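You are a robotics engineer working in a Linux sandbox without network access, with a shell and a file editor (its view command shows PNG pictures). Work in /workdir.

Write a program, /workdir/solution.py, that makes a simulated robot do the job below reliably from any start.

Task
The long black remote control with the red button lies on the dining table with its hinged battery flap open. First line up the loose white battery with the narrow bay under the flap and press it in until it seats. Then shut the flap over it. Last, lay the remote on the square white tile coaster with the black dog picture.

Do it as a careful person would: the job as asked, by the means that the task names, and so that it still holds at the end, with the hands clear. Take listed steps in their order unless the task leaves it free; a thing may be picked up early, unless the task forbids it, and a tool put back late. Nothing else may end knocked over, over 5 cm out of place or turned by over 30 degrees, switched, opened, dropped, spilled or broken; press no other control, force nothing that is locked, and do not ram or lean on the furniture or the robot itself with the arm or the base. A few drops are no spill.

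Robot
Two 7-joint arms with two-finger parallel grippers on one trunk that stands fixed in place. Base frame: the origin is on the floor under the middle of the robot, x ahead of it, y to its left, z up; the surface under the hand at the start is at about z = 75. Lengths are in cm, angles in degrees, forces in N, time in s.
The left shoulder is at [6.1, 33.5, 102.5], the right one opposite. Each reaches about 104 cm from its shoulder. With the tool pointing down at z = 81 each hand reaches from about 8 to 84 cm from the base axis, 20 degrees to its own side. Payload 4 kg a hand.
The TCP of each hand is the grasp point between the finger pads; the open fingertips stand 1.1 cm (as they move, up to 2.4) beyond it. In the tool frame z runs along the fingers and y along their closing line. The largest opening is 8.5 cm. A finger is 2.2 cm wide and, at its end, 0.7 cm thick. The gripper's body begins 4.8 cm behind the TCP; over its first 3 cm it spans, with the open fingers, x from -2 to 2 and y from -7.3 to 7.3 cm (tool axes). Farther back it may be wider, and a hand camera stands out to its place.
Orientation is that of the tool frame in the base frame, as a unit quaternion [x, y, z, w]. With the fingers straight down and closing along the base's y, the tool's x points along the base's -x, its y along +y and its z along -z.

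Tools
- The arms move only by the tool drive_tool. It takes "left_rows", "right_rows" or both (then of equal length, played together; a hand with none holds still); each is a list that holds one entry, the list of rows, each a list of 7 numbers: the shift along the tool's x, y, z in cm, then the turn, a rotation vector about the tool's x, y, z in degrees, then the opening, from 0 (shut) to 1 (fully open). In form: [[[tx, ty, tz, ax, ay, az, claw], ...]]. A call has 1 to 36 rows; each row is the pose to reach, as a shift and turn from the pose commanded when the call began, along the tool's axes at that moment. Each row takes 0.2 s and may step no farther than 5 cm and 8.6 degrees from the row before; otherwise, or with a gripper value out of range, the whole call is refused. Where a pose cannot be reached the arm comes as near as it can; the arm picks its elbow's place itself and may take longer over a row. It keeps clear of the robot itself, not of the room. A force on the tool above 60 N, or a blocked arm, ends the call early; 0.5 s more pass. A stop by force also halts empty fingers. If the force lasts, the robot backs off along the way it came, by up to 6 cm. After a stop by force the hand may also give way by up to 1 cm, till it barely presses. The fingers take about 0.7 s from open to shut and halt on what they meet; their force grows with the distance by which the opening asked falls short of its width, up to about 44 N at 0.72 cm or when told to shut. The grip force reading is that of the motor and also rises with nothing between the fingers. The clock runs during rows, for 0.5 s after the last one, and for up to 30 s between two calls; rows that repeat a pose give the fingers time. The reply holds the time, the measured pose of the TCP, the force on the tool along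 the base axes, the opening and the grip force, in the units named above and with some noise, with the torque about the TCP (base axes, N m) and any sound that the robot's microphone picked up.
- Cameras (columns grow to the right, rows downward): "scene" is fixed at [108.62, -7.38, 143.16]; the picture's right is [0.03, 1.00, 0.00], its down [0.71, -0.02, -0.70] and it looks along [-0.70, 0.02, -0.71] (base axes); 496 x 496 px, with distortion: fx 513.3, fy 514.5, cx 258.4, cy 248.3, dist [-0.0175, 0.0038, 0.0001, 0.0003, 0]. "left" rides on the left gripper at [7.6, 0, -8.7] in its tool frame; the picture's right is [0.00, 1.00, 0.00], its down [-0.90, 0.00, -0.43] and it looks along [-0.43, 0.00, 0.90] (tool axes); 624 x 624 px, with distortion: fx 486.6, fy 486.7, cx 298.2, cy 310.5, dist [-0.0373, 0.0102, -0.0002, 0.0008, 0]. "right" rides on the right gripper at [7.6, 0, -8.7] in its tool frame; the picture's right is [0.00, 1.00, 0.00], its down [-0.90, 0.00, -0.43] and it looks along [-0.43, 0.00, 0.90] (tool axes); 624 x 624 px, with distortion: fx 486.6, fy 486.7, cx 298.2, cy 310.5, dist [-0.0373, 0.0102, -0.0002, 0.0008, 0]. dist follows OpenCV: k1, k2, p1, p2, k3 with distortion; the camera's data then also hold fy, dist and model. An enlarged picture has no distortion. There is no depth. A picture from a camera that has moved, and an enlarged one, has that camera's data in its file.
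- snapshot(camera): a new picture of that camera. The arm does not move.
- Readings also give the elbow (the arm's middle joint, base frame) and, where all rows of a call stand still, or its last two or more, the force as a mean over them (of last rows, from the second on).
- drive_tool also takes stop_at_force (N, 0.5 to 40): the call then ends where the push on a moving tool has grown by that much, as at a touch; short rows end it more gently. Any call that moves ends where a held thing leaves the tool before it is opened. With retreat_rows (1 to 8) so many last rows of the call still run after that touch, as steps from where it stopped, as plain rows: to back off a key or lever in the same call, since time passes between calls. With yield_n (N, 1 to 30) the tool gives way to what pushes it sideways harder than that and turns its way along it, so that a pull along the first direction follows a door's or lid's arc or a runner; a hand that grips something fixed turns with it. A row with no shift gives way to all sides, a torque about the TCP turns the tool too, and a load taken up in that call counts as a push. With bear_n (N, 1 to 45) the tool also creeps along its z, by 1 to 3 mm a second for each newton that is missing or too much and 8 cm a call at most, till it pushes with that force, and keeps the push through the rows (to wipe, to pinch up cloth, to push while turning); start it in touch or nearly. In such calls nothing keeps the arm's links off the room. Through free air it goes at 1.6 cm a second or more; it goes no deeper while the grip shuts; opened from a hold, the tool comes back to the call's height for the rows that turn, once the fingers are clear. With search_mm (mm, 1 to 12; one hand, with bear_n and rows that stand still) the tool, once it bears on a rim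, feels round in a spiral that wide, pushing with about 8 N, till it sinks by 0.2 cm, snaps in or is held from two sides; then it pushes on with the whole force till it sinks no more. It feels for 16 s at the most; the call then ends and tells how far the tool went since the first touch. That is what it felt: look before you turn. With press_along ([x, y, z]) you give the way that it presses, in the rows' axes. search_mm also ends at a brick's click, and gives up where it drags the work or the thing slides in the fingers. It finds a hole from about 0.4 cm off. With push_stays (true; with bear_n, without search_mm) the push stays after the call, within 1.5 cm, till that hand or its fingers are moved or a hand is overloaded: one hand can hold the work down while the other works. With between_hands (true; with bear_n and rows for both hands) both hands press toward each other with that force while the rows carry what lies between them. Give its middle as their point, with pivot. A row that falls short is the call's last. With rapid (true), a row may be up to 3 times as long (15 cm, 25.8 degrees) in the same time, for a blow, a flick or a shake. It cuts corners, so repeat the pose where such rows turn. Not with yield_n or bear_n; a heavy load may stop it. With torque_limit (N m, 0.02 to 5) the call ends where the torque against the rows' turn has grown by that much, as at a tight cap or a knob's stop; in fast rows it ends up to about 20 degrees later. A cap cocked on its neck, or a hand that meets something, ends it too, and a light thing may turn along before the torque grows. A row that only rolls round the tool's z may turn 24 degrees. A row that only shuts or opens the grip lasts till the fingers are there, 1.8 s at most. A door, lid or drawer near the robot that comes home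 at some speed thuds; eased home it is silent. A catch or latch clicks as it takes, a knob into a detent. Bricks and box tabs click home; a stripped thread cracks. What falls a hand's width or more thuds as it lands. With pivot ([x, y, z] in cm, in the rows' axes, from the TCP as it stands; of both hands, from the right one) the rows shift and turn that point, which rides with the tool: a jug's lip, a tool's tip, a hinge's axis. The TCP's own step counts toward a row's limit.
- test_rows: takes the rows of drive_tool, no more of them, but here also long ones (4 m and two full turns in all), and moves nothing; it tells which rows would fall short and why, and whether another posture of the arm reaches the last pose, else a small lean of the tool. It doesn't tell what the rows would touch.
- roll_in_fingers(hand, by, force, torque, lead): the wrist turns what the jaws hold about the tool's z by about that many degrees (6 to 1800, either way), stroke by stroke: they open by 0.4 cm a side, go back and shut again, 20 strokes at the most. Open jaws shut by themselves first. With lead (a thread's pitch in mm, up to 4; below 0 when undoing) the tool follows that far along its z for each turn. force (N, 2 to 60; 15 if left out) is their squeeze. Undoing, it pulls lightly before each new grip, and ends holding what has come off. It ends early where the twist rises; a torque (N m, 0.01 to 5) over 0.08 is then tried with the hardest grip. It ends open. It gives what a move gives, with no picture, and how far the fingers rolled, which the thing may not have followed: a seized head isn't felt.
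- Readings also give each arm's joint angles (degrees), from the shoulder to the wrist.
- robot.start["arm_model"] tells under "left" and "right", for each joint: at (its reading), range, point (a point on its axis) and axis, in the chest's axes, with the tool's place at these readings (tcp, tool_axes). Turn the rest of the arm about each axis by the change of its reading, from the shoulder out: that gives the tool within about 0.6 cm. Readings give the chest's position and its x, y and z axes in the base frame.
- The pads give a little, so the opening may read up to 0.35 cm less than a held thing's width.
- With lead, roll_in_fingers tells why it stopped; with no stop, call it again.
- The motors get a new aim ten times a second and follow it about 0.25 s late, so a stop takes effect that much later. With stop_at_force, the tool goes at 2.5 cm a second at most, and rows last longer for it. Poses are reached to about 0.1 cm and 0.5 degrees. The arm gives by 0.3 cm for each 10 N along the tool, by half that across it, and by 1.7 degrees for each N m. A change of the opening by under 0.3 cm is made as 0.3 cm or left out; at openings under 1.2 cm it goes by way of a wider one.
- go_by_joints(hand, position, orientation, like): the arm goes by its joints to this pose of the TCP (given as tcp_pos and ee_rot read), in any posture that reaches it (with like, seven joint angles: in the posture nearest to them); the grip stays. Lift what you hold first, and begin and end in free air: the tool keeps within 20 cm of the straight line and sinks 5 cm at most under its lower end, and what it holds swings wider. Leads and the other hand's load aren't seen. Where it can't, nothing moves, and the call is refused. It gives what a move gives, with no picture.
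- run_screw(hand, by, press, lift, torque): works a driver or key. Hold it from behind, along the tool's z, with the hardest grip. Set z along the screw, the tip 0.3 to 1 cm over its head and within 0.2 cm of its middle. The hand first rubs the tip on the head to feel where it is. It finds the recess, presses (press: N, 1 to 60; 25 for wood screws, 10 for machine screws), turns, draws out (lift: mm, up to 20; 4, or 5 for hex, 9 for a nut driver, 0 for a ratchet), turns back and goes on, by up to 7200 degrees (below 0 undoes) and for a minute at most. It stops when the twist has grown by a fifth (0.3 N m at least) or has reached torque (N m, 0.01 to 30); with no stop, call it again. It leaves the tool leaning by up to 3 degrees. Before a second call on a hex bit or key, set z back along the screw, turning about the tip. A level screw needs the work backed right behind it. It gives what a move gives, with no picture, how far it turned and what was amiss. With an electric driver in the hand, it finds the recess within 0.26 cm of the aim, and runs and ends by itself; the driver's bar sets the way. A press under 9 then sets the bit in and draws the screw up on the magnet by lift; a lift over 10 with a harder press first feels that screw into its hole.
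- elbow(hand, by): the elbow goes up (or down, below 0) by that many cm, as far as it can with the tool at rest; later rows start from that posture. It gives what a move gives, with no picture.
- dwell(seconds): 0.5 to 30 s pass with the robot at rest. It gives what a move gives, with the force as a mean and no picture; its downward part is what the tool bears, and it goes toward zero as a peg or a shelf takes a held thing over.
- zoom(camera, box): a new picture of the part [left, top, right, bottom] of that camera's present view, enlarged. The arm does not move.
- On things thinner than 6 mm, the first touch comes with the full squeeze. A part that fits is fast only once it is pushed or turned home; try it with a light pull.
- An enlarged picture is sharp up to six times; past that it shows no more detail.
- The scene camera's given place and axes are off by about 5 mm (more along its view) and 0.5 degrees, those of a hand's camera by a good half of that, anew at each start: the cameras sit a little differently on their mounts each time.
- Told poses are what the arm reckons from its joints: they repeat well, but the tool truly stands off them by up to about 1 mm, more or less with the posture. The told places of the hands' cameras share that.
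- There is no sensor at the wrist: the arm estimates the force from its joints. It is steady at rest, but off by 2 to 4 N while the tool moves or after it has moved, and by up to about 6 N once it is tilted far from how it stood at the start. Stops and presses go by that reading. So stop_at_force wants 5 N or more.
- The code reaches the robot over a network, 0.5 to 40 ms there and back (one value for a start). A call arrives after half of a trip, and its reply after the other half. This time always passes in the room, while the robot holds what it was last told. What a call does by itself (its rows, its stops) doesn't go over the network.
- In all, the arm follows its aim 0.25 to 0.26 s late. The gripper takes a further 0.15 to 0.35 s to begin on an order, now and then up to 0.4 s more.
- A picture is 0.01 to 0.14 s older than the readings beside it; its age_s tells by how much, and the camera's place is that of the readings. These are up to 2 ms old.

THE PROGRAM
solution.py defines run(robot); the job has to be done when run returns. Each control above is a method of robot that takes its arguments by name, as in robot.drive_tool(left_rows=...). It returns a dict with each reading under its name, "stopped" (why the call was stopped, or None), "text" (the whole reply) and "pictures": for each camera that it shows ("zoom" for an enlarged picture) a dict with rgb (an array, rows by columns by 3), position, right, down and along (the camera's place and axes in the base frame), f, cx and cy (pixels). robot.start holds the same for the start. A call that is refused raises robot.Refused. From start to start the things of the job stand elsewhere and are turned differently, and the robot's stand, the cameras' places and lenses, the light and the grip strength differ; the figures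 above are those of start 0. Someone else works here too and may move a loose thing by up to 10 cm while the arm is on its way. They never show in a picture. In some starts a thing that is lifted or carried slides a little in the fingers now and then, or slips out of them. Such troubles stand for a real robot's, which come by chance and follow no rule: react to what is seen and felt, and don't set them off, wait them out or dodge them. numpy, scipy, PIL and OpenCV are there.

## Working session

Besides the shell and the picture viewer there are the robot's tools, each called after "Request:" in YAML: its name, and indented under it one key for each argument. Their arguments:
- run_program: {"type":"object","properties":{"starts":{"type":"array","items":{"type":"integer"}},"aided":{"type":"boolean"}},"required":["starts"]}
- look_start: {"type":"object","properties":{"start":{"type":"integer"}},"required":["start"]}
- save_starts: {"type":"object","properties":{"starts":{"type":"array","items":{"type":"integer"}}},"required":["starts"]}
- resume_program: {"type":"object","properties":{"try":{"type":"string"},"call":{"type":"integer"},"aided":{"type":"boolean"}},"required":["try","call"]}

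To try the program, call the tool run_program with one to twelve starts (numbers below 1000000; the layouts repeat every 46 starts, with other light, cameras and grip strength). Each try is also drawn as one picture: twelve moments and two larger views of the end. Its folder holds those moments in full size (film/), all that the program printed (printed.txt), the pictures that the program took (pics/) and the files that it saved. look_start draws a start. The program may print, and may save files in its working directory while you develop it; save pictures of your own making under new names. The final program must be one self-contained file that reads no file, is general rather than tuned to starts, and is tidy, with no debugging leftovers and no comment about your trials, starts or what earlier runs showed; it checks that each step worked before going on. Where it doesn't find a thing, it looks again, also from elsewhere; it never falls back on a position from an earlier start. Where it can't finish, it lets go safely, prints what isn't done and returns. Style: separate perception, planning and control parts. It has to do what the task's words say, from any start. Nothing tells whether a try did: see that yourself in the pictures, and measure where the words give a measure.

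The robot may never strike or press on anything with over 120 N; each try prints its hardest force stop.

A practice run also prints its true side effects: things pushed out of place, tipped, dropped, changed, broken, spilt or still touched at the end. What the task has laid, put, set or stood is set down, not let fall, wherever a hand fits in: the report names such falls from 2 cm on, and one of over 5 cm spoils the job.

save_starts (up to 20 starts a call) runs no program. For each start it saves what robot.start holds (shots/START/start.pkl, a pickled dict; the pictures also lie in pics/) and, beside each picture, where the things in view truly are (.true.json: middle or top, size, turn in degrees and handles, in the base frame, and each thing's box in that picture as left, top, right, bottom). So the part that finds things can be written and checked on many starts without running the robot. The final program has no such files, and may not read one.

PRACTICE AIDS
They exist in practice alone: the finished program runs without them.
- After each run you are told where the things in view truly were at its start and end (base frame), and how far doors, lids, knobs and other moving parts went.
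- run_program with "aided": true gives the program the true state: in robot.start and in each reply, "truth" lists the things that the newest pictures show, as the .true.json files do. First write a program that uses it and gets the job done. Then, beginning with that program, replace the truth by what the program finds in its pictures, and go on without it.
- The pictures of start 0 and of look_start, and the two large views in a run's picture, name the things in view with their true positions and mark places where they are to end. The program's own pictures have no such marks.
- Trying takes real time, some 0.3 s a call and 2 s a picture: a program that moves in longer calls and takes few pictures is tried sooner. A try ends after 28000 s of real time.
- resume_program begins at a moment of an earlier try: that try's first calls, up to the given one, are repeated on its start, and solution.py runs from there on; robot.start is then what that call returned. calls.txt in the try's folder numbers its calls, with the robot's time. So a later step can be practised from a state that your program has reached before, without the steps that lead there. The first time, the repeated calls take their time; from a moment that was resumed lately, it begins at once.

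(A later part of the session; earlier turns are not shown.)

Request:
run_program:
  starts: [6,15,23,22,9,39,35,45,44,27,31,36]
  aided: true

```text
start 6: the program ran to its end; ended at 199 s after 88 calls; force stops 0; side effects: remote cell on the floor; picture: runs/020_start6/film.png
truly, at the start (base frame, cm): remote control middle [66.2, 7.9, 76.0], turned -91.0 degrees; remote control battery flap middle [63.3, 7.9, 80.2], turned to 118.0 degrees (shut 0.0, open 125.0); tile coaster middle [66.8, -8.6, 75.4], turned 133.0 degrees; remote control channel up button middle [67.0, 6.1, 77.2], slid to -0.0 (shut 0.0, open 0.2); battery middle [68.1, 20.0, 75.7], turned 180.0 degrees; remote control channel down button middle [67.0, 9.7, 77.2], slid to -0.0 (shut 0.0, open 0.2); remote control power button middle [72.4, 7.8, 77.2], slid to -0.0 (shut 0.0, open 0.2); candle lid middle [90.0, -20.0, 85.2], turned 180.0 degrees; jar candle middle [90.0, -20.0, 80.0], turned 180.0 degrees
truly, at the end (base frame, cm): remote control middle [66.2, 7.9, 76.0], turned -91.0 degrees; remote control battery flap middle [63.3, 7.9, 80.2], turned to 118.0 degrees (shut 0.0, open 125.0); tile coaster middle [66.8, -8.6, 75.4], turned 133.0 degrees; remote control channel down button middle [67.0, 9.7, 77.2], slid to -0.0 (shut 0.0, open 0.2); remote control channel up button middle [67.0, 6.1, 77.2], slid to -0.0 (shut 0.0, open 0.2); candle lid middle [90.0, -20.0, 85.2], turned 180.0 degrees; remote control power button middle [72.4, 7.8, 77.2], slid to -0.0 (shut 0.0, open 0.2)
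truly, parts that move: remote control battery flap turns from 0 (shut) to 125 (open) degrees: 118 at the start, 118 to 118 on the way, 118 at the end; remote control channel up button slides from 0 (shut) to 2 (open) mm: -0 at the start, -0 to -0 on the way, -0 at the end; remote control channel down button slides from 0 (shut) to 2 (open) mm: -0 at the start, -0 to -0 on the way, -0 at the end; remote control power button slides from 0 (shut) to 2 (open) mm: -0 at the start, -0 to -0 on the way, -0 at the end; front charger bay slides from 0 (shut) to 0 (open) mm: -0 at the start, -0 to -0 on the way, -0 at the end; back charger bay slides from 0 (shut) to 0 (open) mm: -0 at the start, -0 to -0 on the way, -0 at the end; lighter switch slides from 0 (shut) to 10 (open) mm: 0 at the start, 0 to 0 on the way, 0 at the end
Putting the battery into the bay with the left hand.
TEST ('dropbat', 'beside')
Trouble: test drop.
Trouble: the battery is not in sight.
Trouble: the battery is not in sight.
Trouble: the battery is not in sight.
Not done: seat the battery; shut the flap; lay the remote control on the coaster

start 15: the program ran to its end; ended at 281 s after 126 calls; force stops 0; side effects: none; picture: runs/020_start15/film.png
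truly, at the start (base frame, cm): remote control middle [63.1, -2.7, 76.0], turned -128.0 degrees; remote control battery flap middle [60.8, -1.0, 80.2], turned to 118.0 degrees (shut 0.0, open 125.0); tile coaster middle [59.6, -23.2, 75.4], turned 123.0 degrees; battery middle [68.1, 15.0, 75.7], turned -180.0 degrees; remote control channel up button middle [62.7, -4.7, 77.2], slid to -0.0 (shut 0.0, open 0.2); remote control power button middle [68.0, -6.6, 77.2], slid to -0.0 (shut 0.0, open 0.2); remote control channel down button middle [64.9, -1.9, 77.2], slid to -0.0 (shut 0.0, open 0.2)
truly, at the end (base frame, cm): remote control middle [59.8, -23.0, 76.8], turned -130.0 degrees; remote control battery flap middle [54.4, -18.5, 77.6], turned to -0.0 degrees (shut 0.0, open 125.0); tile coaster middle [59.6, -23.2, 75.4], turned 123.0 degrees; remote control channel up button middle [59.3, -24.9, 78.0], slid to -0.0 (shut 0.0, open 0.2); remote control power button middle [64.6, -27.0, 78.0], slid to -0.0 (shut 0.0, open 0.2); remote control channel down button middle [61.6, -22.1, 78.0], slid to -0.0 (shut 0.0, open 0.2); battery middle [55.0, -18.9, 76.9], turned -129.0 degrees; candle lid middle [90.0, -25.0, 85.2], turned -180.0 degrees; battery tester middle [83.0, 53.0, 76.6], turned -90.0 degrees
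truly, parts that move: remote control battery flap turns from 0 (shut) to 125 (open) degrees: 118 at the start, -0 to 118 on the way, -0 at the end; remote control channel up button slides from 0 (shut) to 2 (open) mm: -0 at the start, -0 to -0 on the way, -0 at the end; remote control power button slides from 0 (shut) to 2 (open) mm: -0 at the start, -0 to -0 on the way, -0 at the end; remote control channel down button slides from 0 (shut) to 2 (open) mm: -0 at the start, -0 to -0 on the way, -0 at the end; battery tester test button slides from 0 (shut) to 2 (open) mm: -0 at the start, -0 to -0 on the way, -0 at the end; front charger bay slides from 0 (shut) to 0 (open) mm: -0 at the start, -0 to -0 on the way, -0 at the end; back charger bay slides from 0 (shut) to 0 (open) mm: -0 at the start, -0 to -0 on the way, -0 at the end; lighter switch slides from 0 (shut) to 10 (open) mm: 0 at the start, 0 to 0 on the way, 0 at the end
Putting the battery into the bay with the left hand.
TEST ('dropbat', (0, -0.3, 2.0))
Trouble: test drop.
Pressing the battery home.
Shutting the flap with the right hand.
Laying the remote control on the coaster with the right hand.
Trouble: the thing slipped out of the fingers.
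Laying the remote control on the coaster with the right hand.
Done: the battery is seated, the flap is shut and the remote control lies on the coaster.

start 23: the program ran to its end; ended at 447 s after 204 calls; force stops 0; side effects: none; picture: runs/020_start23/film.png
truly, at the start (base frame, cm): remote control middle [70.2, 9.0, 76.0], turned -70.0 degrees; remote control battery flap middle [67.5, 8.0, 80.2], turned to 118.0 degrees (shut 0.0, open 125.0); tile coaster middle [60.2, -14.9, 75.4], turned -12.0 degrees; remote control channel down button middle [70.4, 11.0, 77.2], slid to -0.0 (shut 0.0, open 0.2); battery middle [73.1, 20.0, 75.7], turned -180.0 degrees; remote control channel up button middle [71.6, 7.6, 77.2], slid to -0.0 (shut 0.0, open 0.2); remote control power button middle [76.0, 11.1, 77.2], slid to -0.0 (shut 0.0, open 0.2)
truly, at the end (base frame, cm): remote control middle [63.2, 8.1, 76.0], turned -166.0 degrees; remote control battery flap middle [62.5, 10.7, 80.2], turned to 120.4 degrees (shut 0.0, open 125.0); tile coaster middle [60.2, -14.9, 75.4], turned -12.0 degrees; battery middle [61.7, 14.2, 76.8], turned -166.0 degrees; remote control channel up button middle [61.6, 6.8, 77.2], slid to -0.0 (shut 0.0, open 0.2); remote control channel down button middle [65.1, 7.7, 77.2], slid to -0.0 (shut 0.0, open 0.2)
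truly, parts that move: remote control battery flap turns from 0 (shut) to 125 (open) degrees: 118 at the start, 118 to 120.4 on the way, 120.4 at the end; remote control channel down button slides from 0 (shut) to 2 (open) mm: -0 at the start, -0 to -0 on the way, -0 at the end; remote control channel up button slides from 0 (shut) to 2 (open) mm: -0 at the start, -0 to -0 on the way, -0 at the end; remote control power button slides from 0 (shut) to 2 (open) mm: -0 at the start, -0 to -0 on the way, -0 at the end; front charger bay slides from 0 (shut) to 0 (open) mm: -0 at the start, -0 to -0 on the way, -0 at the end; back charger bay slides from 0 (shut) to 0 (open) mm: -0 at the start, -0 to -0 on the way, -0 at the end; lighter switch slides from 0 (shut) to 10 (open) mm: 0 at the start, 0 to 0 on the way, 0 at the end; battery tester test button slides from 0 (shut) to 2 (open) mm: -0 at the start, -0 to -0 on the way, -0 at the end
Moving the remote control with the left hand.
Trouble: the thing slipped out of the fingers.
Moving the remote control with the left hand.
Putting the battery into the bay with the left hand.
TEST ('dropbat', (0, -1.2, 2.0))
Trouble: test drop.
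Moving the battery with the left hand.
Putting the battery into the bay with the left hand.
Trouble: the thing slipped out of the fingers.
Trouble: the battery is not in sight.
Trouble: the battery is not in sight.
Trouble: the battery is not in sight.
Not done: seat the battery; shut the flap; lay the remote control on the coaster

start 22: the program ran to its end; ended at 898 s after 345 calls; force stops 0; side effects: none; picture: runs/020_start22/film.png
truly, at the start (base frame, cm): remote control middle [66.8, 8.1, 76.0], turned -95.0 degrees; remote control battery flap middle [63.9, 8.4, 80.2], turned to 118.0 degrees (shut 0.0, open 125.0); tile coaster middle [56.3, -43.1, 75.4], turned 121.0 degrees; remote control channel down button middle [67.8, 9.8, 77.2], slid to -0.0 (shut 0.0, open 0.2); battery middle [68.1, 15.0, 75.7], turned 180.0 degrees; remote control channel up button middle [67.4, 6.2, 77.2], slid to -0.0 (shut 0.0, open 0.2); remote control power button middle [73.0, 7.5, 77.2], slid to -0.0 (shut 0.0, open 0.2); front charger bay middle [88.8, 16.7, 78.6], slid to -0.0 (shut 0.0, open 0.0); back charger bay middle [88.8, 12.5, 78.6], slid to -0.0 (shut 0.0, open 0.0); battery charger middle [88.0, 14.2, 76.5], turned -180.0 degrees
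truly, at the end (base frame, cm): remote control middle [56.5, -43.0, 76.8], turned 160.0 degrees; remote control battery flap middle [58.8, -36.3, 77.6], turned to -0.0 degrees (shut 0.0, open 125.0); tile coaster middle [56.3, -43.1, 75.4], turned 121.0 degrees; remote control channel up button middle [54.5, -43.2, 78.0], slid to -0.0 (shut 0.0, open 0.2); remote control channel down button middle [57.9, -44.4, 78.0], slid to -0.0 (shut 0.0, open 0.2); battery middle [58.6, -37.0, 76.9], turned 160.0 degrees; remote control power button middle [54.4, -48.8, 78.0], slid to -0.0 (shut 0.0, open 0.2); battery tester test button middle [79.6, 53.0, 77.2], slid to -0.0 (shut 0.0, open 0.2); candle lid middle [90.0, -25.0, 85.2], turned 180.0 degrees; battery tester middle [83.0, 53.0, 76.6], turned -90.0 degrees
truly, parts that move: remote control battery flap turns from 0 (shut) to 125 (open) degrees: 118 at the start, -0 to 125 on the way, -0 at the end; remote control channel down button slides from 0 (shut) to 2 (open) mm: -0 at the start, -0 to -0 on the way, -0 at the end; remote control channel up button slides from 0 (shut) to 2 (open) mm: -0 at the start, -0 to -0 on the way, -0 at the end; remote control power button slides from 0 (shut) to 2 (open) mm: -0 at the start, -0 to -0 on the way, -0 at the end; front charger bay slides from 0 (shut) to 0 (open) mm: -0 at the start, -0 to -0 on the way, -0 at the end; back charger bay slides from 0 (shut) to 0 (open) mm: -0 at the start, -0 to -0 on the way, -0 at the end; battery tester test button slides from 0 (shut) to 2 (open) mm: -0 at the start, -0 to -0 on the way, -0 at the end; lighter switch slides from 0 (shut) to 10 (open) mm: 0 at the start, 0 to 0 on the way, 0 at the end
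Moving the remote control with the left hand.
Putting the battery into the bay with the left hand.
TEST ('dropbat', (0.7, 0, 1.8))
Trouble: test drop.
Moving the battery with the left hand.
Trouble: the grip on the battery missed.
Moving the battery with the left hand.
Trouble: the grip on the battery missed.
Moving the battery with the left hand.
Trouble: the grip on the battery missed.
Moving the battery with the right hand.
Trouble: the grip on the battery missed.
Moving the battery with the right hand.
Trouble: the right hand did not get to its place.
Moving the battery with the left hand.
Putting the battery into the bay with the left hand.
Shutting the flap with the right hand.
Laying the remote control on the coaster with the right hand.
Trouble: the coaster is not in sight.
Done: the battery is seated, the flap is shut and the remote control lies on the coaster.

start 9: the program ran to its end; ended at 305 s after 143 calls; force stops 0; side effects: none; picture: runs/020_start9/film.png
truly, at the start (base frame, cm): remote control middle [59.0, -3.5, 76.0], turned 146.0 degrees; remote control battery flap middle [60.6, -1.1, 80.2], turned to 118.0 degrees (shut 0.0, open 125.0); tile coaster middle [56.1, -37.4, 75.4], turned 30.0 degrees; remote control power button middle [55.6, -8.7, 77.2], slid to -0.0 (shut 0.0, open 0.2); remote control channel down button middle [60.1, -5.2, 77.2], slid to -0.0 (shut 0.0, open 0.2); remote control channel up button middle [57.1, -3.2, 77.2], slid to -0.0 (shut 0.0, open 0.2); candle lid middle [90.0, -20.0, 85.2], turned 180.0 degrees; battery middle [68.1, 20.0, 75.7], turned 180.0 degrees; jar candle middle [90.0, -20.0, 80.0], turned 180.0 degrees
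truly, at the end (base frame, cm): remote control middle [52.2, -34.8, 76.8], turned 150.0 degrees; remote control battery flap middle [55.8, -28.7, 77.6], turned to -0.0 degrees (shut 0.0, open 125.0); tile coaster middle [56.1, -37.4, 75.4], turned 30.0 degrees; remote control channel down button middle [53.3, -36.4, 78.0], slid to -0.0 (shut 0.0, open 0.2); remote control channel up button middle [50.2, -34.6, 78.0], slid to -0.0 (shut 0.0, open 0.2); remote control power button middle [49.0, -40.2, 78.0], slid to -0.0 (shut 0.0, open 0.2); battery middle [55.4, -29.3, 76.9], turned 149.0 degrees; candle lid middle [90.0, -20.0, 85.2], turned 180.0 degrees; battery tester middle [83.0, 58.0, 76.6], turned -90.0 degrees
truly, parts that move: remote control battery flap turns from 0 (shut) to 125 (open) degrees: 118 at the start, -0 to 119.2 on the way, -0 at the end; remote control power button slides from 0 (shut) to 2 (open) mm: -0 at the start, -0 to -0 on the way, -0 at the end; remote control channel down button slides from 0 (shut) to 2 (open) mm: -0 at the start, -0 to -0 on the way, -0 at the end; remote control channel up button slides from 0 (shut) to 2 (open) mm: -0 at the start, -0 to -0 on the way, -0 at the end; front charger bay slides from 0 (shut) to 0 (open) mm: -0 at the start, -0 to -0 on the way, -0 at the end; back charger bay slides from 0 (shut) to 0 (open) mm: -0 at the start, -0 to -0 on the way, -0 at the end; lighter switch slides from 0 (shut) to 10 (open) mm: 0 at the start, 0 to 0 on the way, 0 at the end
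Putting the battery into the bay with the left hand.
Shutting the flap with the left hand.
TEST ('offcoaster', (4.5, 0))
Laying the remote control on the coaster with the right hand.
Trouble: the remote control is not in sight.
Trouble: the remote control is not in sight.
Trouble: the remote control is not in sight.
Not done: lay the remote control on the coaster

start 39: the program ran to its end; ended at 304 s after 133 calls; force stops 0; side effects: none; picture: runs/020_start39/film.png
truly, at the start (base frame, cm): remote control middle [55.5, 1.9, 76.0], turned -154.0 degrees; remote control battery flap middle [54.2, 4.5, 80.2], turned to 118.0 degrees (shut 0.0, open 125.0); tile coaster middle [56.6, -30.2, 75.4], turned 28.0 degrees; remote control power button middle [58.2, -3.7, 77.2], slid to -0.0 (shut 0.0, open 0.2); remote control channel down button middle [57.5, 2.0, 77.2], slid to -0.0 (shut 0.0, open 0.2); remote control channel up button middle [54.2, 0.4, 77.2], slid to -0.0 (shut 0.0, open 0.2); battery middle [68.1, 15.0, 75.7], turned -180.0 degrees; candle lid middle [90.0, -25.0, 85.2], turned -180.0 degrees; front charger bay middle [88.8, 16.7, 78.6], slid to -0.0 (shut 0.0, open 0.0); back charger bay middle [88.8, 12.5, 78.6], slid to -0.0 (shut 0.0, open 0.0); battery charger middle [88.0, 14.2, 76.5], turned -180.0 degrees; jar candle middle [90.0, -25.0, 80.0], turned -180.0 degrees
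truly, at the end (base frame, cm): remote control middle [56.5, -29.8, 76.8], turned 170.0 degrees; remote control battery flap middle [57.8, -22.9, 77.6], turned to -0.0 degrees (shut 0.0, open 125.0); tile coaster middle [56.6, -30.2, 75.4], turned 28.0 degrees; remote control power button middle [55.4, -36.0, 78.0], slid to -0.0 (shut 0.0, open 0.2); remote control channel up button middle [54.6, -30.4, 78.0], slid to -0.0 (shut 0.0, open 0.2); remote control channel down button middle [58.1, -31.0, 78.0], slid to -0.0 (shut 0.0, open 0.2); battery middle [57.7, -23.6, 76.9], turned 170.0 degrees; candle lid middle [90.0, -25.0, 85.2], turned -180.0 degrees; battery tester middle [83.0, 53.0, 76.6], turned -90.0 degrees
truly, parts that move: remote control battery flap turns from 0 (shut) to 125 (open) degrees: 118 at the start, -0 to 118 on the way, -0 at the end; remote control power button slides from 0 (shut) to 2 (open) mm: -0 at the start, -0 to -0 on the way, -0 at the end; remote control channel down button slides from 0 (shut) to 2 (open) mm: -0 at the start, -0 to -0 on the way, -0 at the end; remote control channel up button slides from 0 (shut) to 2 (open) mm: -0 at the start, -0 to -0 on the way, -0 at the end; front charger bay slides from 0 (shut) to 0 (open) mm: -0 at the start, -0 to -0 on the way, -0 at the end; back charger bay slides from 0 (shut) to 0 (open) mm: -0 at the start, -0 to -0 on the way, -0 at the end; battery tester test button slides from 0 (shut) to 2 (open) mm: -0 at the start, -0 to -0 on the way, -0 at the end; lighter switch slides from 0 (shut) to 10 (open) mm: 0 at the start, 0 to 0 on the way, 0 at the end
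Putting the battery into the bay with the left hand.
Shutting the flap with the left hand.
TEST ('offcoaster', (0, -7))
Laying the remote control on the coaster with the right hand.
Laying the remote control on the coaster with the right hand.
Done: the battery is seated, the flap is shut and the remote control lies on the coaster.

start 35: the program ran to its end; ended at 670 s after 307 calls; force stops 0; side effects: none; picture: runs/020_start35/film.png
truly, at the start (base frame, cm): remote control middle [70.5, -10.9, 76.0], turned -175.0 degrees; remote control battery flap middle [70.2, -8.0, 80.2], turned to 118.0 degrees (shut 0.0, open 125.0); tile coaster middle [56.3, -31.2, 75.4], turned -99.0 degrees; battery middle [68.1, 20.0, 75.7], turned 180.0 degrees; remote control channel up button middle [68.8, -11.9, 77.2], slid to -0.0 (shut 0.0, open 0.2); remote control power button middle [71.0, -17.1, 77.2], slid to -0.0 (shut 0.0, open 0.2); remote control channel down button middle [72.3, -11.6, 77.2], slid to -0.0 (shut 0.0, open 0.2); back charger bay middle [88.8, 17.5, 78.6], slid to -0.0 (shut 0.0, open 0.0); front charger bay middle [88.8, 21.7, 78.6], slid to -0.0 (shut 0.0, open 0.0); battery charger middle [88.0, 19.2, 76.5], turned -180.0 degrees; candle lid middle [90.0, -20.0, 85.2], turned 180.0 degrees
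truly, at the end (base frame, cm): remote control middle [56.2, -30.7, 76.8], turned 171.0 degrees; remote control battery flap middle [57.4, -23.7, 77.6], turned to -0.0 degrees (shut 0.0, open 125.0); tile coaster middle [56.3, -31.2, 75.4], turned -99.0 degrees; remote control power button middle [55.2, -36.8, 78.0], slid to -0.0 (shut 0.0, open 0.2); remote control channel up button middle [54.3, -31.2, 78.0], slid to -0.0 (shut 0.0, open 0.2); remote control channel down button middle [57.9, -31.8, 78.0], slid to -0.0 (shut 0.0, open 0.2); battery middle [57.3, -24.4, 76.9], turned 171.0 degrees; candle lid middle [90.0, -20.0, 85.2], turned 180.0 degrees; battery tester middle [83.0, 58.0, 76.6], turned -90.0 degrees
truly, parts that move: remote control battery flap turns from 0 (shut) to 125 (open) degrees: 118 at the start, -0 to 123.2 on the way, -0 at the end; remote control channel up button slides from 0 (shut) to 2 (open) mm: -0 at the start, -0 to -0 on the way, -0 at the end; remote control power button slides from 0 (shut) to 2 (open) mm: -0 at the start, -0 to -0 on the way, -0 at the end; remote control channel down button slides from 0 (shut) to 2 (open) mm: -0 at the start, -0 to -0 on the way, -0 at the end; back charger bay slides from 0 (shut) to 0 (open) mm: -0 at the start, -0 to -0 on the way, -0 at the end; front charger bay slides from 0 (shut) to 0 (open) mm: -0 at the start, -0 to -0 on the way, -0 at the end; battery tester test button slides from 0 (shut) to 2 (open) mm: -0 at the start, -0 to -0 on the way, -0 at the end; lighter switch slides from 0 (shut) to 10 (open) mm: 0 at the start, 0 to 0 on the way, 0 at the end
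Moving the remote control with the right hand.
Putting the battery into the bay with the left hand.
Trouble: the thing slipped out of the fingers.
Moving the battery with the left hand.
Putting the battery into the bay with the left hand.
Trouble: the thing slipped out of the fingers.
Moving the battery with the left hand.
Putting the battery into the bay with the left hand.
Trouble: the thing slipped out of the fingers.
Putting the battery into the bay with the left hand.
Shutting the flap with the right hand.
TEST ('offcoaster', (-6, 3))
Laying the remote control on the coaster with the right hand.
Laying the remote control on the coaster with the right hand.
Done: the battery is seated, the flap is shut and the remote control lies on the coaster.

start 45: the program ran to its end; ended at 439 s after 194 calls; force stops 0; side effects: none; picture: runs/020_start45/film.png
truly, at the start (base frame, cm): remote control middle [62.1, -8.9, 76.0], turned 116.0 degrees; remote control battery flap middle [64.7, -7.7, 80.2], turned to 118.0 degrees (shut 0.0, open 125.0); tile coaster middle [58.1, -33.4, 75.4], turned 49.0 degrees; remote control power button middle [56.5, -11.7, 77.2], slid to -0.0 (shut 0.0, open 0.2); remote control channel down button middle [62.1, -10.9, 77.2], slid to -0.0 (shut 0.0, open 0.2); remote control channel up button middle [60.6, -7.7, 77.2], slid to -0.0 (shut 0.0, open 0.2); battery middle [68.1, 20.0, 75.7], turned 180.0 degrees; candle lid middle [90.0, -20.0, 85.2], turned 180.0 degrees; back charger bay middle [88.8, 17.5, 78.6], slid to -0.0 (shut 0.0, open 0.0); front charger bay middle [88.8, 21.7, 78.6], slid to -0.0 (shut 0.0, open 0.0); battery charger middle [88.0, 19.2, 76.5], turned -180.0 degrees
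truly, at the end (base frame, cm): remote control middle [58.2, -33.7, 76.8], turned 160.0 degrees; remote control battery flap middle [60.6, -27.0, 77.6], turned to -0.0 degrees (shut 0.0, open 125.0); tile coaster middle [58.1, -33.4, 75.4], turned 49.0 degrees; remote control power button middle [56.1, -39.5, 78.0], slid to -0.0 (shut 0.0, open 0.2); remote control channel up button middle [56.2, -33.8, 78.0], slid to -0.0 (shut 0.0, open 0.2); remote control channel down button middle [59.6, -35.1, 78.0], slid to -0.0 (shut 0.0, open 0.2); battery middle [60.4, -27.7, 76.9], turned 161.0 degrees; candle lid middle [90.0, -20.0, 85.2], turned 180.0 degrees
truly, parts that move: remote control battery flap turns from 0 (shut) to 125 (open) degrees: 118 at the start, -0 to 118.3 on the way, -0 at the end; remote control power button slides from 0 (shut) to 2 (open) mm: -0 at the start, -0 to -0 on the way, -0 at the end; remote control channel down button slides from 0 (shut) to 2 (open) mm: -0 at the start, -0 to -0 on the way, -0 at the end; remote control channel up button slides from 0 (shut) to 2 (open) mm: -0 at the start, -0 to -0 on the way, -0 at the end; back charger bay slides from 0 (shut) to 0 (open) mm: -0 at the start, -0 to -0 on the way, -0 at the end; front charger bay slides from 0 (shut) to 0 (open) mm: -0 at the start, -0 to -0 on the way, -0 at the end; lighter switch slides from 0 (shut) to 10 (open) mm: 0 at the start, 0 to 0 on the way, 0 at the end
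TEST ('onbattery', (0, 5))
Moving the remote control with the right hand.
Trouble: the hand was stopped while carrying.
Moving the remote control with the right hand.
Putting the battery into the bay with the left hand.
Trouble: the thing slipped out of the fingers.
Putting the battery into the bay with the left hand.
Shutting the flap with the left hand.
Laying the remote control on the coaster with the right hand.
Done: the battery is seated, the flap is shut and the remote control lies on the coaster.

start 44: the program ran to its end; ended at 439 s after 194 calls; force stops 0; side effects: none; picture: runs/020_start44/film.png
truly, at the start (base frame, cm): remote control middle [76.1, 4.9, 76.0], turned 117.0 degrees; remote control battery flap middle [78.7, 6.2, 80.2], turned to 118.0 degrees (shut 0.0, open 125.0); tile coaster middle [59.4, -22.4, 75.4], turned -180.0 degrees; battery middle [68.1, 20.0, 75.7], turned 180.0 degrees; remote control power button middle [70.6, 2.1, 77.2], slid to -0.0 (shut 0.0, open 0.2); remote control channel up button middle [74.6, 6.1, 77.2], slid to -0.0 (shut 0.0, open 0.2); remote control channel down button middle [76.2, 2.9, 77.2], slid to -0.0 (shut 0.0, open 0.2); candle lid middle [90.0, -20.0, 85.2], turned 180.0 degrees; front charger bay middle [88.8, 21.7, 78.6], slid to -0.0 (shut 0.0, open 0.0); back charger bay middle [88.8, 17.5, 78.6], slid to -0.0 (shut 0.0, open 0.0); battery charger middle [88.0, 19.2, 76.5], turned -180.0 degrees; jar candle middle [90.0, -20.0, 80.0], turned 180.0 degrees; arc lighter middle [93.3, 30.0, 75.7], turned -90.0 degrees; candle snuffer middle [90.8, 36.0, 76.6], turned -90.0 degrees; lighter switch middle [91.2, 30.0, 76.7], slid to 0.0 (shut 0.0, open 1.0)
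truly, at the end (base frame, cm): remote control middle [59.3, -22.3, 76.8], turned 180.0 degrees; remote control battery flap middle [59.3, -15.2, 77.6], turned to -0.0 degrees (shut 0.0, open 125.0); tile coaster middle [59.4, -22.4, 75.4], turned -180.0 degrees; remote control power button middle [59.3, -28.6, 78.0], slid to -0.0 (shut 0.0, open 0.2); remote control channel up button middle [57.5, -23.2, 78.0], slid to -0.0 (shut 0.0, open 0.2); remote control channel down button middle [61.1, -23.2, 78.0], slid to -0.0 (shut 0.0, open 0.2); battery middle [59.4, -16.0, 76.9], turned -180.0 degrees; candle lid middle [90.0, -20.0, 85.2], turned 180.0 degrees; battery tester middle [83.0, 58.0, 76.6], turned -90.0 degrees
truly, parts that move: remote control battery flap turns from 0 (shut) to 125 (open) degrees: 118 at the start, -0 to 118.8 on the way, -0 at the end; remote control power button slides from 0 (shut) to 2 (open) mm: -0 at the start, -0 to -0 on the way, -0 at the end; remote control channel up button slides from 0 (shut) to 2 (open) mm: -0 at the start, -0 to -0 on the way, -0 at the end; remote control channel down button slides from 0 (shut) to 2 (open) mm: -0 at the start, -0 to -0 on the way, -0 at the end; front charger bay slides from 0 (shut) to 0 (open) mm: -0 at the start, -0 to -0 on the way, -0 at the end; back charger bay slides from 0 (shut) to 0 (open) mm: -0 at the start, -0 to -0 on the way, -0 at the end; lighter switch slides from 0 (shut) to 10 (open) mm: 0 at the start, 0 to 0 on the way, 0 at the end
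TEST ('onbattery', (2.5, -2))
Moving the remote control with the right hand.
Moving the remote control with the left hand.
Putting the battery into the bay with the left hand.
Trouble: the thing slipped out of the fingers.
Putting the battery into the bay with the left hand.
Shutting the flap with the left hand.
Laying the remote control on the coaster with the right hand.
Done: the battery is seated, the flap is shut and the remote control lies on the coaster.

start 27: the program ran to its end; ended at 444 s after 158 calls; force stops 0; side effects: none; picture: runs/020_start27/film.png
truly, at the start (base frame, cm): remote control middle [77.2, 1.4, 76.0], turned 7.0 degrees; remote control battery flap middle [77.6, -1.5, 80.2], turned to 118.0 degrees (shut 0.0, open 125.0); tile coaster middle [64.7, -1.7, 75.4], turned -168.0 degrees; battery middle [73.1, 15.0, 75.7], turned -180.0 degrees; remote control power button middle [76.5, 7.6, 77.2], slid to -0.0 (shut 0.0, open 0.2); remote control channel down button middle [75.3, 2.0, 77.2], slid to -0.0 (shut 0.0, open 0.2); remote control channel up button middle [78.9, 2.4, 77.2], slid to -0.0 (shut 0.0, open 0.2)
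truly, at the end (base frame, cm): remote control middle [65.2, -1.8, 76.8], turned 21.0 degrees; remote control battery flap middle [67.8, -8.5, 77.6], turned to -0.0 degrees (shut 0.0, open 125.0); tile coaster middle [64.6, -1.8, 75.4], turned -169.0 degrees; battery middle [67.5, -7.8, 76.9], turned 20.0 degrees; battery tester test button middle [84.6, 53.0, 77.2], slid to -0.0 (shut 0.0, open 0.2); remote control power button middle [63.0, 4.0, 78.0], slid to -0.0 (shut 0.0, open 0.2)
truly, parts that move: remote control battery flap turns from 0 (shut) to 125 (open) degrees: 118 at the start, -0 to 119.7 on the way, -0 at the end; remote control power button slides from 0 (shut) to 2 (open) mm: -0 at the start, -0 to -0 on the way, -0 at the end; remote control channel down button slides from 0 (shut) to 2 (open) mm: -0 at the start, -0 to -0 on the way, -0 at the end; remote control channel up button slides from 0 (shut) to 2 (open) mm: -0 at the start, -0 to -0 on the way, -0 at the end; battery tester test button slides from 0 (shut) to 2 (open) mm: -0 at the start, -0 to -0 on the way, -0 at the end; front charger bay slides from 0 (shut) to 0 (open) mm: -0 at the start, -0 to -0 on the way, -0 at the end; back charger bay slides from 0 (shut) to 0 (open) mm: -0 at the start, -0 to -0 on the way, -0 at the end; lighter switch slides from 0 (shut) to 10 (open) mm: 0 at the start, 0 to 0 on the way, 0 at the end
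Moving the remote control with the left hand.
Putting the battery into the bay with the left hand.
Shutting the flap with the left hand.
Laying the remote control on the coaster with the left hand.
Trouble: the thing slipped out of the fingers.
Laying the remote control on the coaster with the left hand.
Done: the battery is seated, the flap is shut and the remote control lies on the coaster.

start 31: the program ran to its end; ended at 308 s after 136 calls; force stops 0; side effects: none; picture: runs/020_start31/film.png
truly, at the start (base frame, cm): remote control middle [76.0, 2.0, 76.0], turned 39.0 degrees; remote control battery flap middle [77.8, -0.3, 80.2], turned to 118.0 degrees (shut 0.0, open 125.0); tile coaster middle [73.8, -18.1, 75.4], turned -37.0 degrees; battery middle [73.1, 15.0, 75.7], turned 180.0 degrees; remote control power button middle [72.0, 6.8, 77.2], slid to -0.0 (shut 0.0, open 0.2); remote control channel down button middle [74.0, 1.5, 77.2], slid to -0.0 (shut 0.0, open 0.2); remote control channel up button middle [76.8, 3.8, 77.2], slid to -0.0 (shut 0.0, open 0.2)
truly, at the end (base frame, cm): remote control middle [73.8, -18.2, 76.8], turned 150.0 degrees; remote control battery flap middle [77.3, -12.0, 77.6], turned to -0.0 degrees (shut 0.0, open 125.0); tile coaster middle [73.8, -18.1, 75.4], turned -37.0 degrees; remote control power button middle [70.7, -23.6, 78.0], slid to -0.0 (shut 0.0, open 0.2); remote control channel up button middle [71.8, -18.0, 78.0], slid to -0.0 (shut 0.0, open 0.2); remote control channel down button middle [74.9, -19.8, 78.0], slid to -0.0 (shut 0.0, open 0.2); battery tester test button middle [84.6, 53.0, 77.2], slid to -0.0 (shut 0.0, open 0.2); battery middle [76.9,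 -12.7, 76.9], turned 151.0 degrees
truly, parts that move: remote control battery flap turns from 0 (shut) to 125 (open) degrees: 118 at the start, -0 to 125 on the way, -0 at the end; remote control power button slides from 0 (shut) to 2 (open) mm: -0 at the start, -0 to -0 on the way, -0 at the end; remote control channel down button slides from 0 (shut) to 2 (open) mm: -0 at the start, -0 to -0 on the way, -0 at the end; remote control channel up button slides from 0 (shut) to 2 (open) mm: -0 at the start, -0 to -0 on the way, -0 at the end; battery tester test button slides from 0 (shut) to 2 (open) mm: -0 at the start, -0 to -0 on the way, -0 at the end; front charger bay slides from 0 (shut) to 0 (open) mm: -0 at the start, -0 to -0 on the way, -0 at the end; back charger bay slides from 0 (shut) to 0 (open) mm: -0 at the start, -0 to -0 on the way, -0 at the end; lighter switch slides from 0 (shut) to 10 (open) mm: 0 at the start, 0 to 0 on the way, 0 at the end
Moving the remote control with the left hand.
TEST ('twist',)
Putting the battery into the bay with the left hand.
Shutting the flap with the left hand.
Laying the remote control on the coaster with the right hand.
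Done: the battery is seated, the flap is shut and the remote control lies on the coaster.

start 36: the program ran to its end; ended at 499 s after 228 calls; force stops 0; side effects: none; picture: runs/020_start36/film.png
truly, at the start (base frame, cm): remote control middle [81.1, -3.1, 76.0], turned -36.0 degrees; remote control battery flap middle [79.4, -5.4, 80.2], turned to 118.0 degrees (shut 0.0, open 125.0); tile coaster middle [57.7, -21.5, 75.4], turned -29.0 degrees; battery middle [68.1, 20.0, 75.7], turned 180.0 degrees
truly, at the end (base frame, cm): remote control middle [57.9, -21.6, 76.8], turned -150.0 degrees; remote control battery flap middle [54.4, -15.4, 77.6], turned to -0.0 degrees (shut 0.0, open 125.0); tile coaster middle [57.7, -21.5, 75.4], turned -29.0 degrees; remote control power button middle [61.1, -27.0, 78.0], slid to -0.0 (shut 0.0, open 0.2); remote control channel up button middle [56.8, -23.2, 78.0], slid to -0.0 (shut 0.0, open 0.2); remote control channel down button middle [59.9, -21.4, 78.0], slid to -0.0 (shut 0.0, open 0.2); battery middle [54.8, -16.0, 77.0], turned -150.0 degrees; candle lid middle [90.0, -20.0, 85.2], turned 180.0 degrees; battery tester middle [83.0, 58.0, 76.6], turned -90.0 degrees
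truly, parts that move: remote control battery flap turns from 0 (shut) to 125 (open) degrees: 118 at the start, -0 to 125 on the way, -0 at the end; front charger bay slides from 0 (shut) to 0 (open) mm: -0 at the start, -0 to -0 on the way, -0 at the end; back charger bay slides from 0 (shut) to 0 (open) mm: -0 at the start, -0 to -0 on the way, -0 at the end; remote control channel down button slides from 0 (shut) to 2 (open) mm: -0 at the start, -0 to -0 on the way, -0 at the end; remote control power button slides from 0 (shut) to 2 (open) mm: -0 at the start, -0 to -0 on the way, -0 at the end; lighter switch slides from 0 (shut) to 10 (open) mm: 0 at the start, 0 to 0 on the way, 0 at the end; remote control channel up button slides from 0 (shut) to 2 (open) mm: -0 at the start, -0 to -0 on the way, -0 at the end
Moving the remote control with the right hand.
Putting the battery into the bay with the left hand.
Trouble: the thing slipped out of the fingers.
Putting the battery into the bay with the left hand.
Trouble: the thing slipped out of the fingers.
Putting the battery into the bay with the left hand.
Shutting the flap with the right hand.
TEST ('moved', 'lay', 'coaster', (0, 7, 20))
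Laying the remote control on the coaster with the right hand.
Laying the remote control on the coaster with the right hand.
Done: the battery is seated, the flap is shut and the remote control lies on the coaster.
```

```bash
cd /workdir; grep -v " ok " dev/rs.txt | cut -c1-250; wc -l dev/rs.txt; for s in 23 35 45 44 36 15 27; do echo "== $s"; grep -B3 -A12 "left the tool" runs/020_start$s/log.txt | grep -E "left the tool|look|read_scene|battery_in_hand" | cut -c1-330 | sed -e "s/ j=\[[^]]*\]//" | awk '/left the tool/{print;c=0;next} c<2{print;c++}'; done
```

```text
017_start8 0 5 R[94.28, -8.2, 257.64, 0.0, 0.0, 0.0, 118.07] B[68.07, 14.74, 0.08, 0.0, 0.0, 0.0] ([93.8, -7.9, 76.0], -103.0, 0) 118.0 ([68.1, 15.0, 75.7], 180.0, 0) [-0.2  -0.53  0.    0.64] 16s
019_start17 0 5 R[88.42, -4.48, 321.32, 0.0, 0.0, 0.0, 117.38] B[68.21, 15.29, 0.39, 0.0, 0.0, 0.0] ([88.2, -4.9, 76.0], -39.0, 0) 118.0 ([68.1, 15.0, 75.7], 180.0, 0) [ 0.09 -0.46  0.    0.32] 13s
019_start24 4 5 R[60.49, -33.74, 170.08, 0.8, 0.0, 0.0, 0.0] None ([61.7, -34.0, 76.8], 170.0, 0) -0.0 ([62.9, -27.8, 76.9], 170.0, 12) [-1.24  0.05  0.    0.08] 3s
105 dev/rs.txt
== 23
  t=69.9 l n=24 {} p=[74.87, 10.32, 79.65] err=[ 9.05  6.16 -0.  ] 66.6 F=[-0.2, 1.1, 1.0] gap=6.12 g=0.0 tip=2.70 ['stopped in row 6 (left hand): the held thing left the tool; the commanded pose is now the measured one']
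  look 12 left {'ontrol': ([70.1, 9.5, 76.0], -71.0, 0), 'y flap': 118.9, 'oaster': ([60.2, -14.9, 75.4], -12.0, 0), 'attery': ([73.1, 20.0, 75.7], -180.0, 0)} [ 7.67 -0.04 -8.57]
  look 13 left {'ontrol': ([70.1, 9.5, 76.0], -71.0, 0), 'y flap': 118.9, 'oaster': ([60.2, -14.9, 75.4], -12.0, 0), 'attery': ([73.1, 20.0, 75.7], -180.0, 0)} [ 7.62  0.05 -8.56]
  t=333.1 l n=3 {'stop_at_force': 8} p=[61.43, 14.95, 79.74] err=[0.01 0.06 0.09] 0.1 F=[0.0, 0.7, 1.6] gap=0.32 g=0.3 tip=2.18 ['stopped in row 3 (left hand): the held thing left the tool; the commanded pose is now the measured one']
  look 49 left {'ontrol': ([63.2, 8.1, 76.0], -166.0, 0), 'y flap': 120.4, 'oaster': ([60.2, -14.9, 75.4], -12.0, 0), 'attery': ([61.7, 14.2, 76.8], -166.0, 63)} [ 7.68 -0.   -8.54]
  look 50 left {'ontrol': ([63.2, 8.1, 76.0], -166.0, 0), 'y flap': 120.4, 'oaster': ([60.2, -14.9, 75.4], -12.0, 0), 'attery': ([61.7, 14.2, 76.8], -166.0, 63)} [ 7.64  0.08 -8.56]
== 35
  look 21 left {'ontrol': ([61.1, -7.0, 76.0], -180.0, 0), 'y flap': 118.0, 'oaster': ([56.3, -31.2, 75.4], -99.0, 0), 'attery': ([61.0, 1.5, 79.0], -180.0, 16)} [ 7.58 -0.09 -8.6 ]
    battery_in_hand [-0.03  0.    2.12] pitch 0.0 m0.90 s0.48
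  t=140.4 l n=4 {'stop_at_force': 8} p=[61.1, 0.04, 80.16] err=[ 0.03 -0.05  0.01] 0.1 F=[-1.0, 0.9, 0.4] gap=0.23 g=0.0 tip=2.62 ['stopped in row 3 (left hand): the held thing left the tool; the commanded pose is now the measured one']
  look 22 left {'ontrol': ([61.1, -7.0, 76.0], -180.0, 0), 'y flap': 118.0, 'oaster': ([56.3, -31.2, 75.4], -99.0, 0), 'attery': ([61.2, 0.0, 76.1], 179.0, 17)} [ 7.55 -0.04 -8.64]
  look 23 left {'ontrol': ([61.1, -7.0, 76.0], -180.0, 0), 'y flap': 118.0, 'oaster': ([56.3, -31.2, 75.4], -99.0, 0)} [ 7.7  -0.04 -8.63]
  t=274.2 l n=4 {'stop_at_force': 8} p=[61.0, -0.11, 80.35] err=[0.03 0.65 0.2 ] 0.2 F=[0.0, 1.2, -0.4] gap=0.27 g=0.0 tip=2.80 ['stopped in row 2 (left hand): the held thing left the tool; the commanded pose is now the measured one']
  look 41 left {'ontrol': ([61.0, -7.9, 76.0], 180.0, 0), 'y flap': 118.1, 'oaster': ([56.3, -31.2, 75.4], -99.0, 0), 'attery': ([61.1, -0.8, 76.1], 179.0, 27)} [ 7.55 -0.04 -8.67]
  look 42 left {'ontrol': ([61.0, -7.9, 76.0], 180.0, 0), 'y flap': 118.1, 'oaster': ([56.3, -31.2, 75.4], -99.0, 0)} [ 7.72 -0.03 -8.64]
  t=390.0 l n=17 {} p=[61.0, 10.69, 79.66] err=[ 0.02 10.2  -1.29] 15.1 F=[0.4, 1.6, -0.1] gap=0.32 g=0.0 tip=2.24 ['stopped in row 5 (left hand): the held thing left the tool; the commanded pose is now the measured one']
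  look 57 left {'ontrol': ([60.9, -8.5, 76.0], 180.0, 0), 'y flap': 118.2, 'oaster': ([56.3, -31.2, 75.4], -99.0, 0), 'attery': ([61.0, 12.6, 75.7], -180.0, 14)} [ 7.55 -0.06 -8.67]
  look 58 left {'ontrol': ([60.9, -8.5, 76.0], 180.0, 0), 'y flap': 118.2, 'oaster': ([56.3, -31.2, 75.4], -99.0, 0), 'attery': ([61.0, 12.6, 75.7], -180.0, 14)} [ 7.7  -0.02 -8.62]
== 45
  look 26 right {'ontrol': ([61.0, 2.9, 76.0], 165.0, 0), 'y flap': 118.1, 'oaster': ([58.1, -33.4, 75.4], 49.0, 0), 'attery': ([68.1, 20.4, 75.7], -180.0, 33)} [ 7.58 -0.03 -8.76]
  t=201.8 l n=16 {} p=[65.52, 15.26, 80.28] err=[ 2.14  3.8  -0.67] 20.9 F=[0.6, 2.0, -0.2] gap=0.32 g=0.1 tip=2.85 ['stopped in row 7 (left hand): the held thing left the tool; the commanded pose is now the measured one']
  look 28 left {'ontrol': ([61.0, 2.9, 76.0], 165.0, 0), 'y flap': 118.1, 'oaster': ([58.1, -33.4, 75.4], 49.0, 0), 'attery': ([66.4, 17.1, 75.7], 180.0, 33)} [ 7.57  0.06 -8.59]
  look 29 left {'ontrol': ([61.0, 2.9, 76.0], 165.0, 0), 'y flap': 118.1, 'oaster': ([58.1, -33.4, 75.4], 49.0, 0), 'attery': ([66.4, 17.1, 75.7], 180.0, 33)} [ 7.59 -0.01 -8.59]
== 44
  look 26 right {'ontrol': ([58.9, 0.8, 76.0], -180.0, 0), 'y flap': 118.7, 'oaster': ([59.4, -22.4, 75.4], -180.0, 0), 'attery': ([68.1, 20.1, 75.7], -179.0, 10)} [ 7.63  0.01 -8.78]
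  t=204.3 l n=21 {} p=[64.4, 19.45, 79.7] err=[ 5.34  9.94 -1.25] 11.6 F=[0.6, -1.4, -0.9] gap=0.32 g=0.0 tip=2.23 ['stopped in row 6 (left hand): the held thing left the tool; the commanded pose is now the measured one']
  look 28 left {'ontrol': ([58.9, 0.8, 76.0], -180.0, 0), 'y flap': 118.7, 'oaster': ([59.4, -22.4, 75.4], -180.0, 0), 'attery': ([66.5, 19.4, 75.7], -179.0, 1)} [ 7.53  0.02 -8.67]
  look 29 left {'ontrol': ([58.9, 0.8, 76.0], -180.0, 0), 'y flap': 118.7, 'oaster': ([59.4, -22.4, 75.4], -180.0, 0), 'attery': ([66.5, 19.4, 75.7], -179.0, 1)} [ 7.67 -0.07 -8.62]
== 36
  look 20 right {'ontrol': ([63.1, -2.9, 76.0], -150.0, 0), 'y flap': 119.2, 'oaster': ([57.7, -21.5, 75.4], -29.0, 0), 'attery': ([68.1, 19.9, 75.7], -180.0, 3)} [ 7.52 -0.01 -8.72]
  t=141.2 l n=21 {} p=[65.01, 14.85, 79.93] err=[ 6.28 10.41 -1.02] 22.2 F=[-1.3, -1.7, 2.6] gap=0.2 g=0.1 tip=2.45 ['stopped in row 8 (left hand): the held thing left the tool; the commanded pose is now the measured one']
  look 22 left {'ontrol': ([63.1, -2.9, 76.0], -150.0, 0), 'y flap': 119.2, 'oaster': ([57.7, -21.5, 75.4], -29.0, 0), 'attery': ([67.9, 4.2, 75.7], -175.0, 3)} [ 7.65 -0.06 -8.58]
  look 23 left {'ontrol': ([63.1, -2.9, 76.0], -150.0, 0), 'y flap': 119.2, 'oaster': ([57.7, -21.5, 75.4], -29.0, 0)} [ 7.66  0.09 -8.58]
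  t=213.8 l n=24 {} p=[65.51, 11.05, 79.76] err=[ 5.81  4.48 -1.04] 17.9 F=[-0.2, -0.4, 1.3] gap=0.31 g=0.0 tip=2.28 ['stopped in row 9 (left hand): the held thing left the tool; the commanded pose is now the measured one']
  look 33 left {'ontrol': ([63.1, -2.9, 76.0], -150.0, 0), 'y flap': 119.2, 'oaster': ([57.7, -21.5, 75.4], -29.0, 0), 'attery': ([65.4, 13.1, 75.7], -169.0, 39)} [ 7.66 -0.05 -8.56]
  look 34 left {'ontrol': ([63.1, -2.9, 76.0], -150.0, 0), 'y flap': 119.2, 'oaster': ([57.7, -21.5, 75.4], -29.0, 0), 'attery': ([65.4, 13.1, 75.7], -169.0, 39)} [ 7.64  0.11 -8.61]
== 15
  t=197.2 r n=23 {} p=[63.3, -6.24, 80.27] err=[ 2.74 17.4   0.05] 1.4 F=[0.9, 0.7, 1.1] gap=6.12 g=0.1 tip=3.43 ['stopped in row 6 (right hand): the held thing left the tool; the commanded pose is now the measured one']
  look 29 right {'ontrol': ([62.9, -3.0, 76.0], -133.0, 0), 'y flap': -0.0, 'oaster': ([59.6, -23.2, 75.4], 123.0, 0), 'attery': ([58.2, 1.3, 76.1], -132.0, 34)} [ 7.7   0.07 -8.76]
  look 30 right {'ontrol': ([62.9, -3.0, 76.0], -133.0, 0), 'y flap': -0.0, 'oaster': ([59.6, -23.2, 75.4], 123.0, 0)} [ 7.66 -0.04 -8.78]
== 27
  t=331.9 l n=24 {} p=[58.38, 26.54, 80.1] err=[-6.600e-01  1.353e+01  1.000e-02] 50.7 F=[0.4, 0.8, 2.2] gap=6.12 g=0.0 tip=2.99 ['stopped in row 6 (left hand): the held thing left the tool; the commanded pose is now the measured one']
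  look 36 left {'ontrol': ([60.8, 32.9, 76.0], 150.0, 0), 'y flap': -0.0, 'oaster': ([64.7, -1.7, 75.4], -168.0, 0), 'attery': ([64.0, 38.4, 76.1], 149.0, 13)} [ 7.66  0.05 -8.53]
  look 37 left {'ontrol': ([60.8, 32.9, 76.0], 150.0, 0), 'y flap': -0.0, 'oaster': ([64.7, -1.7, 75.4], -168.0, 0), 'attery': ([64.0, 38.4, 76.1], 149.0, 13)} [ 7.58  0.02 -8.55]
```

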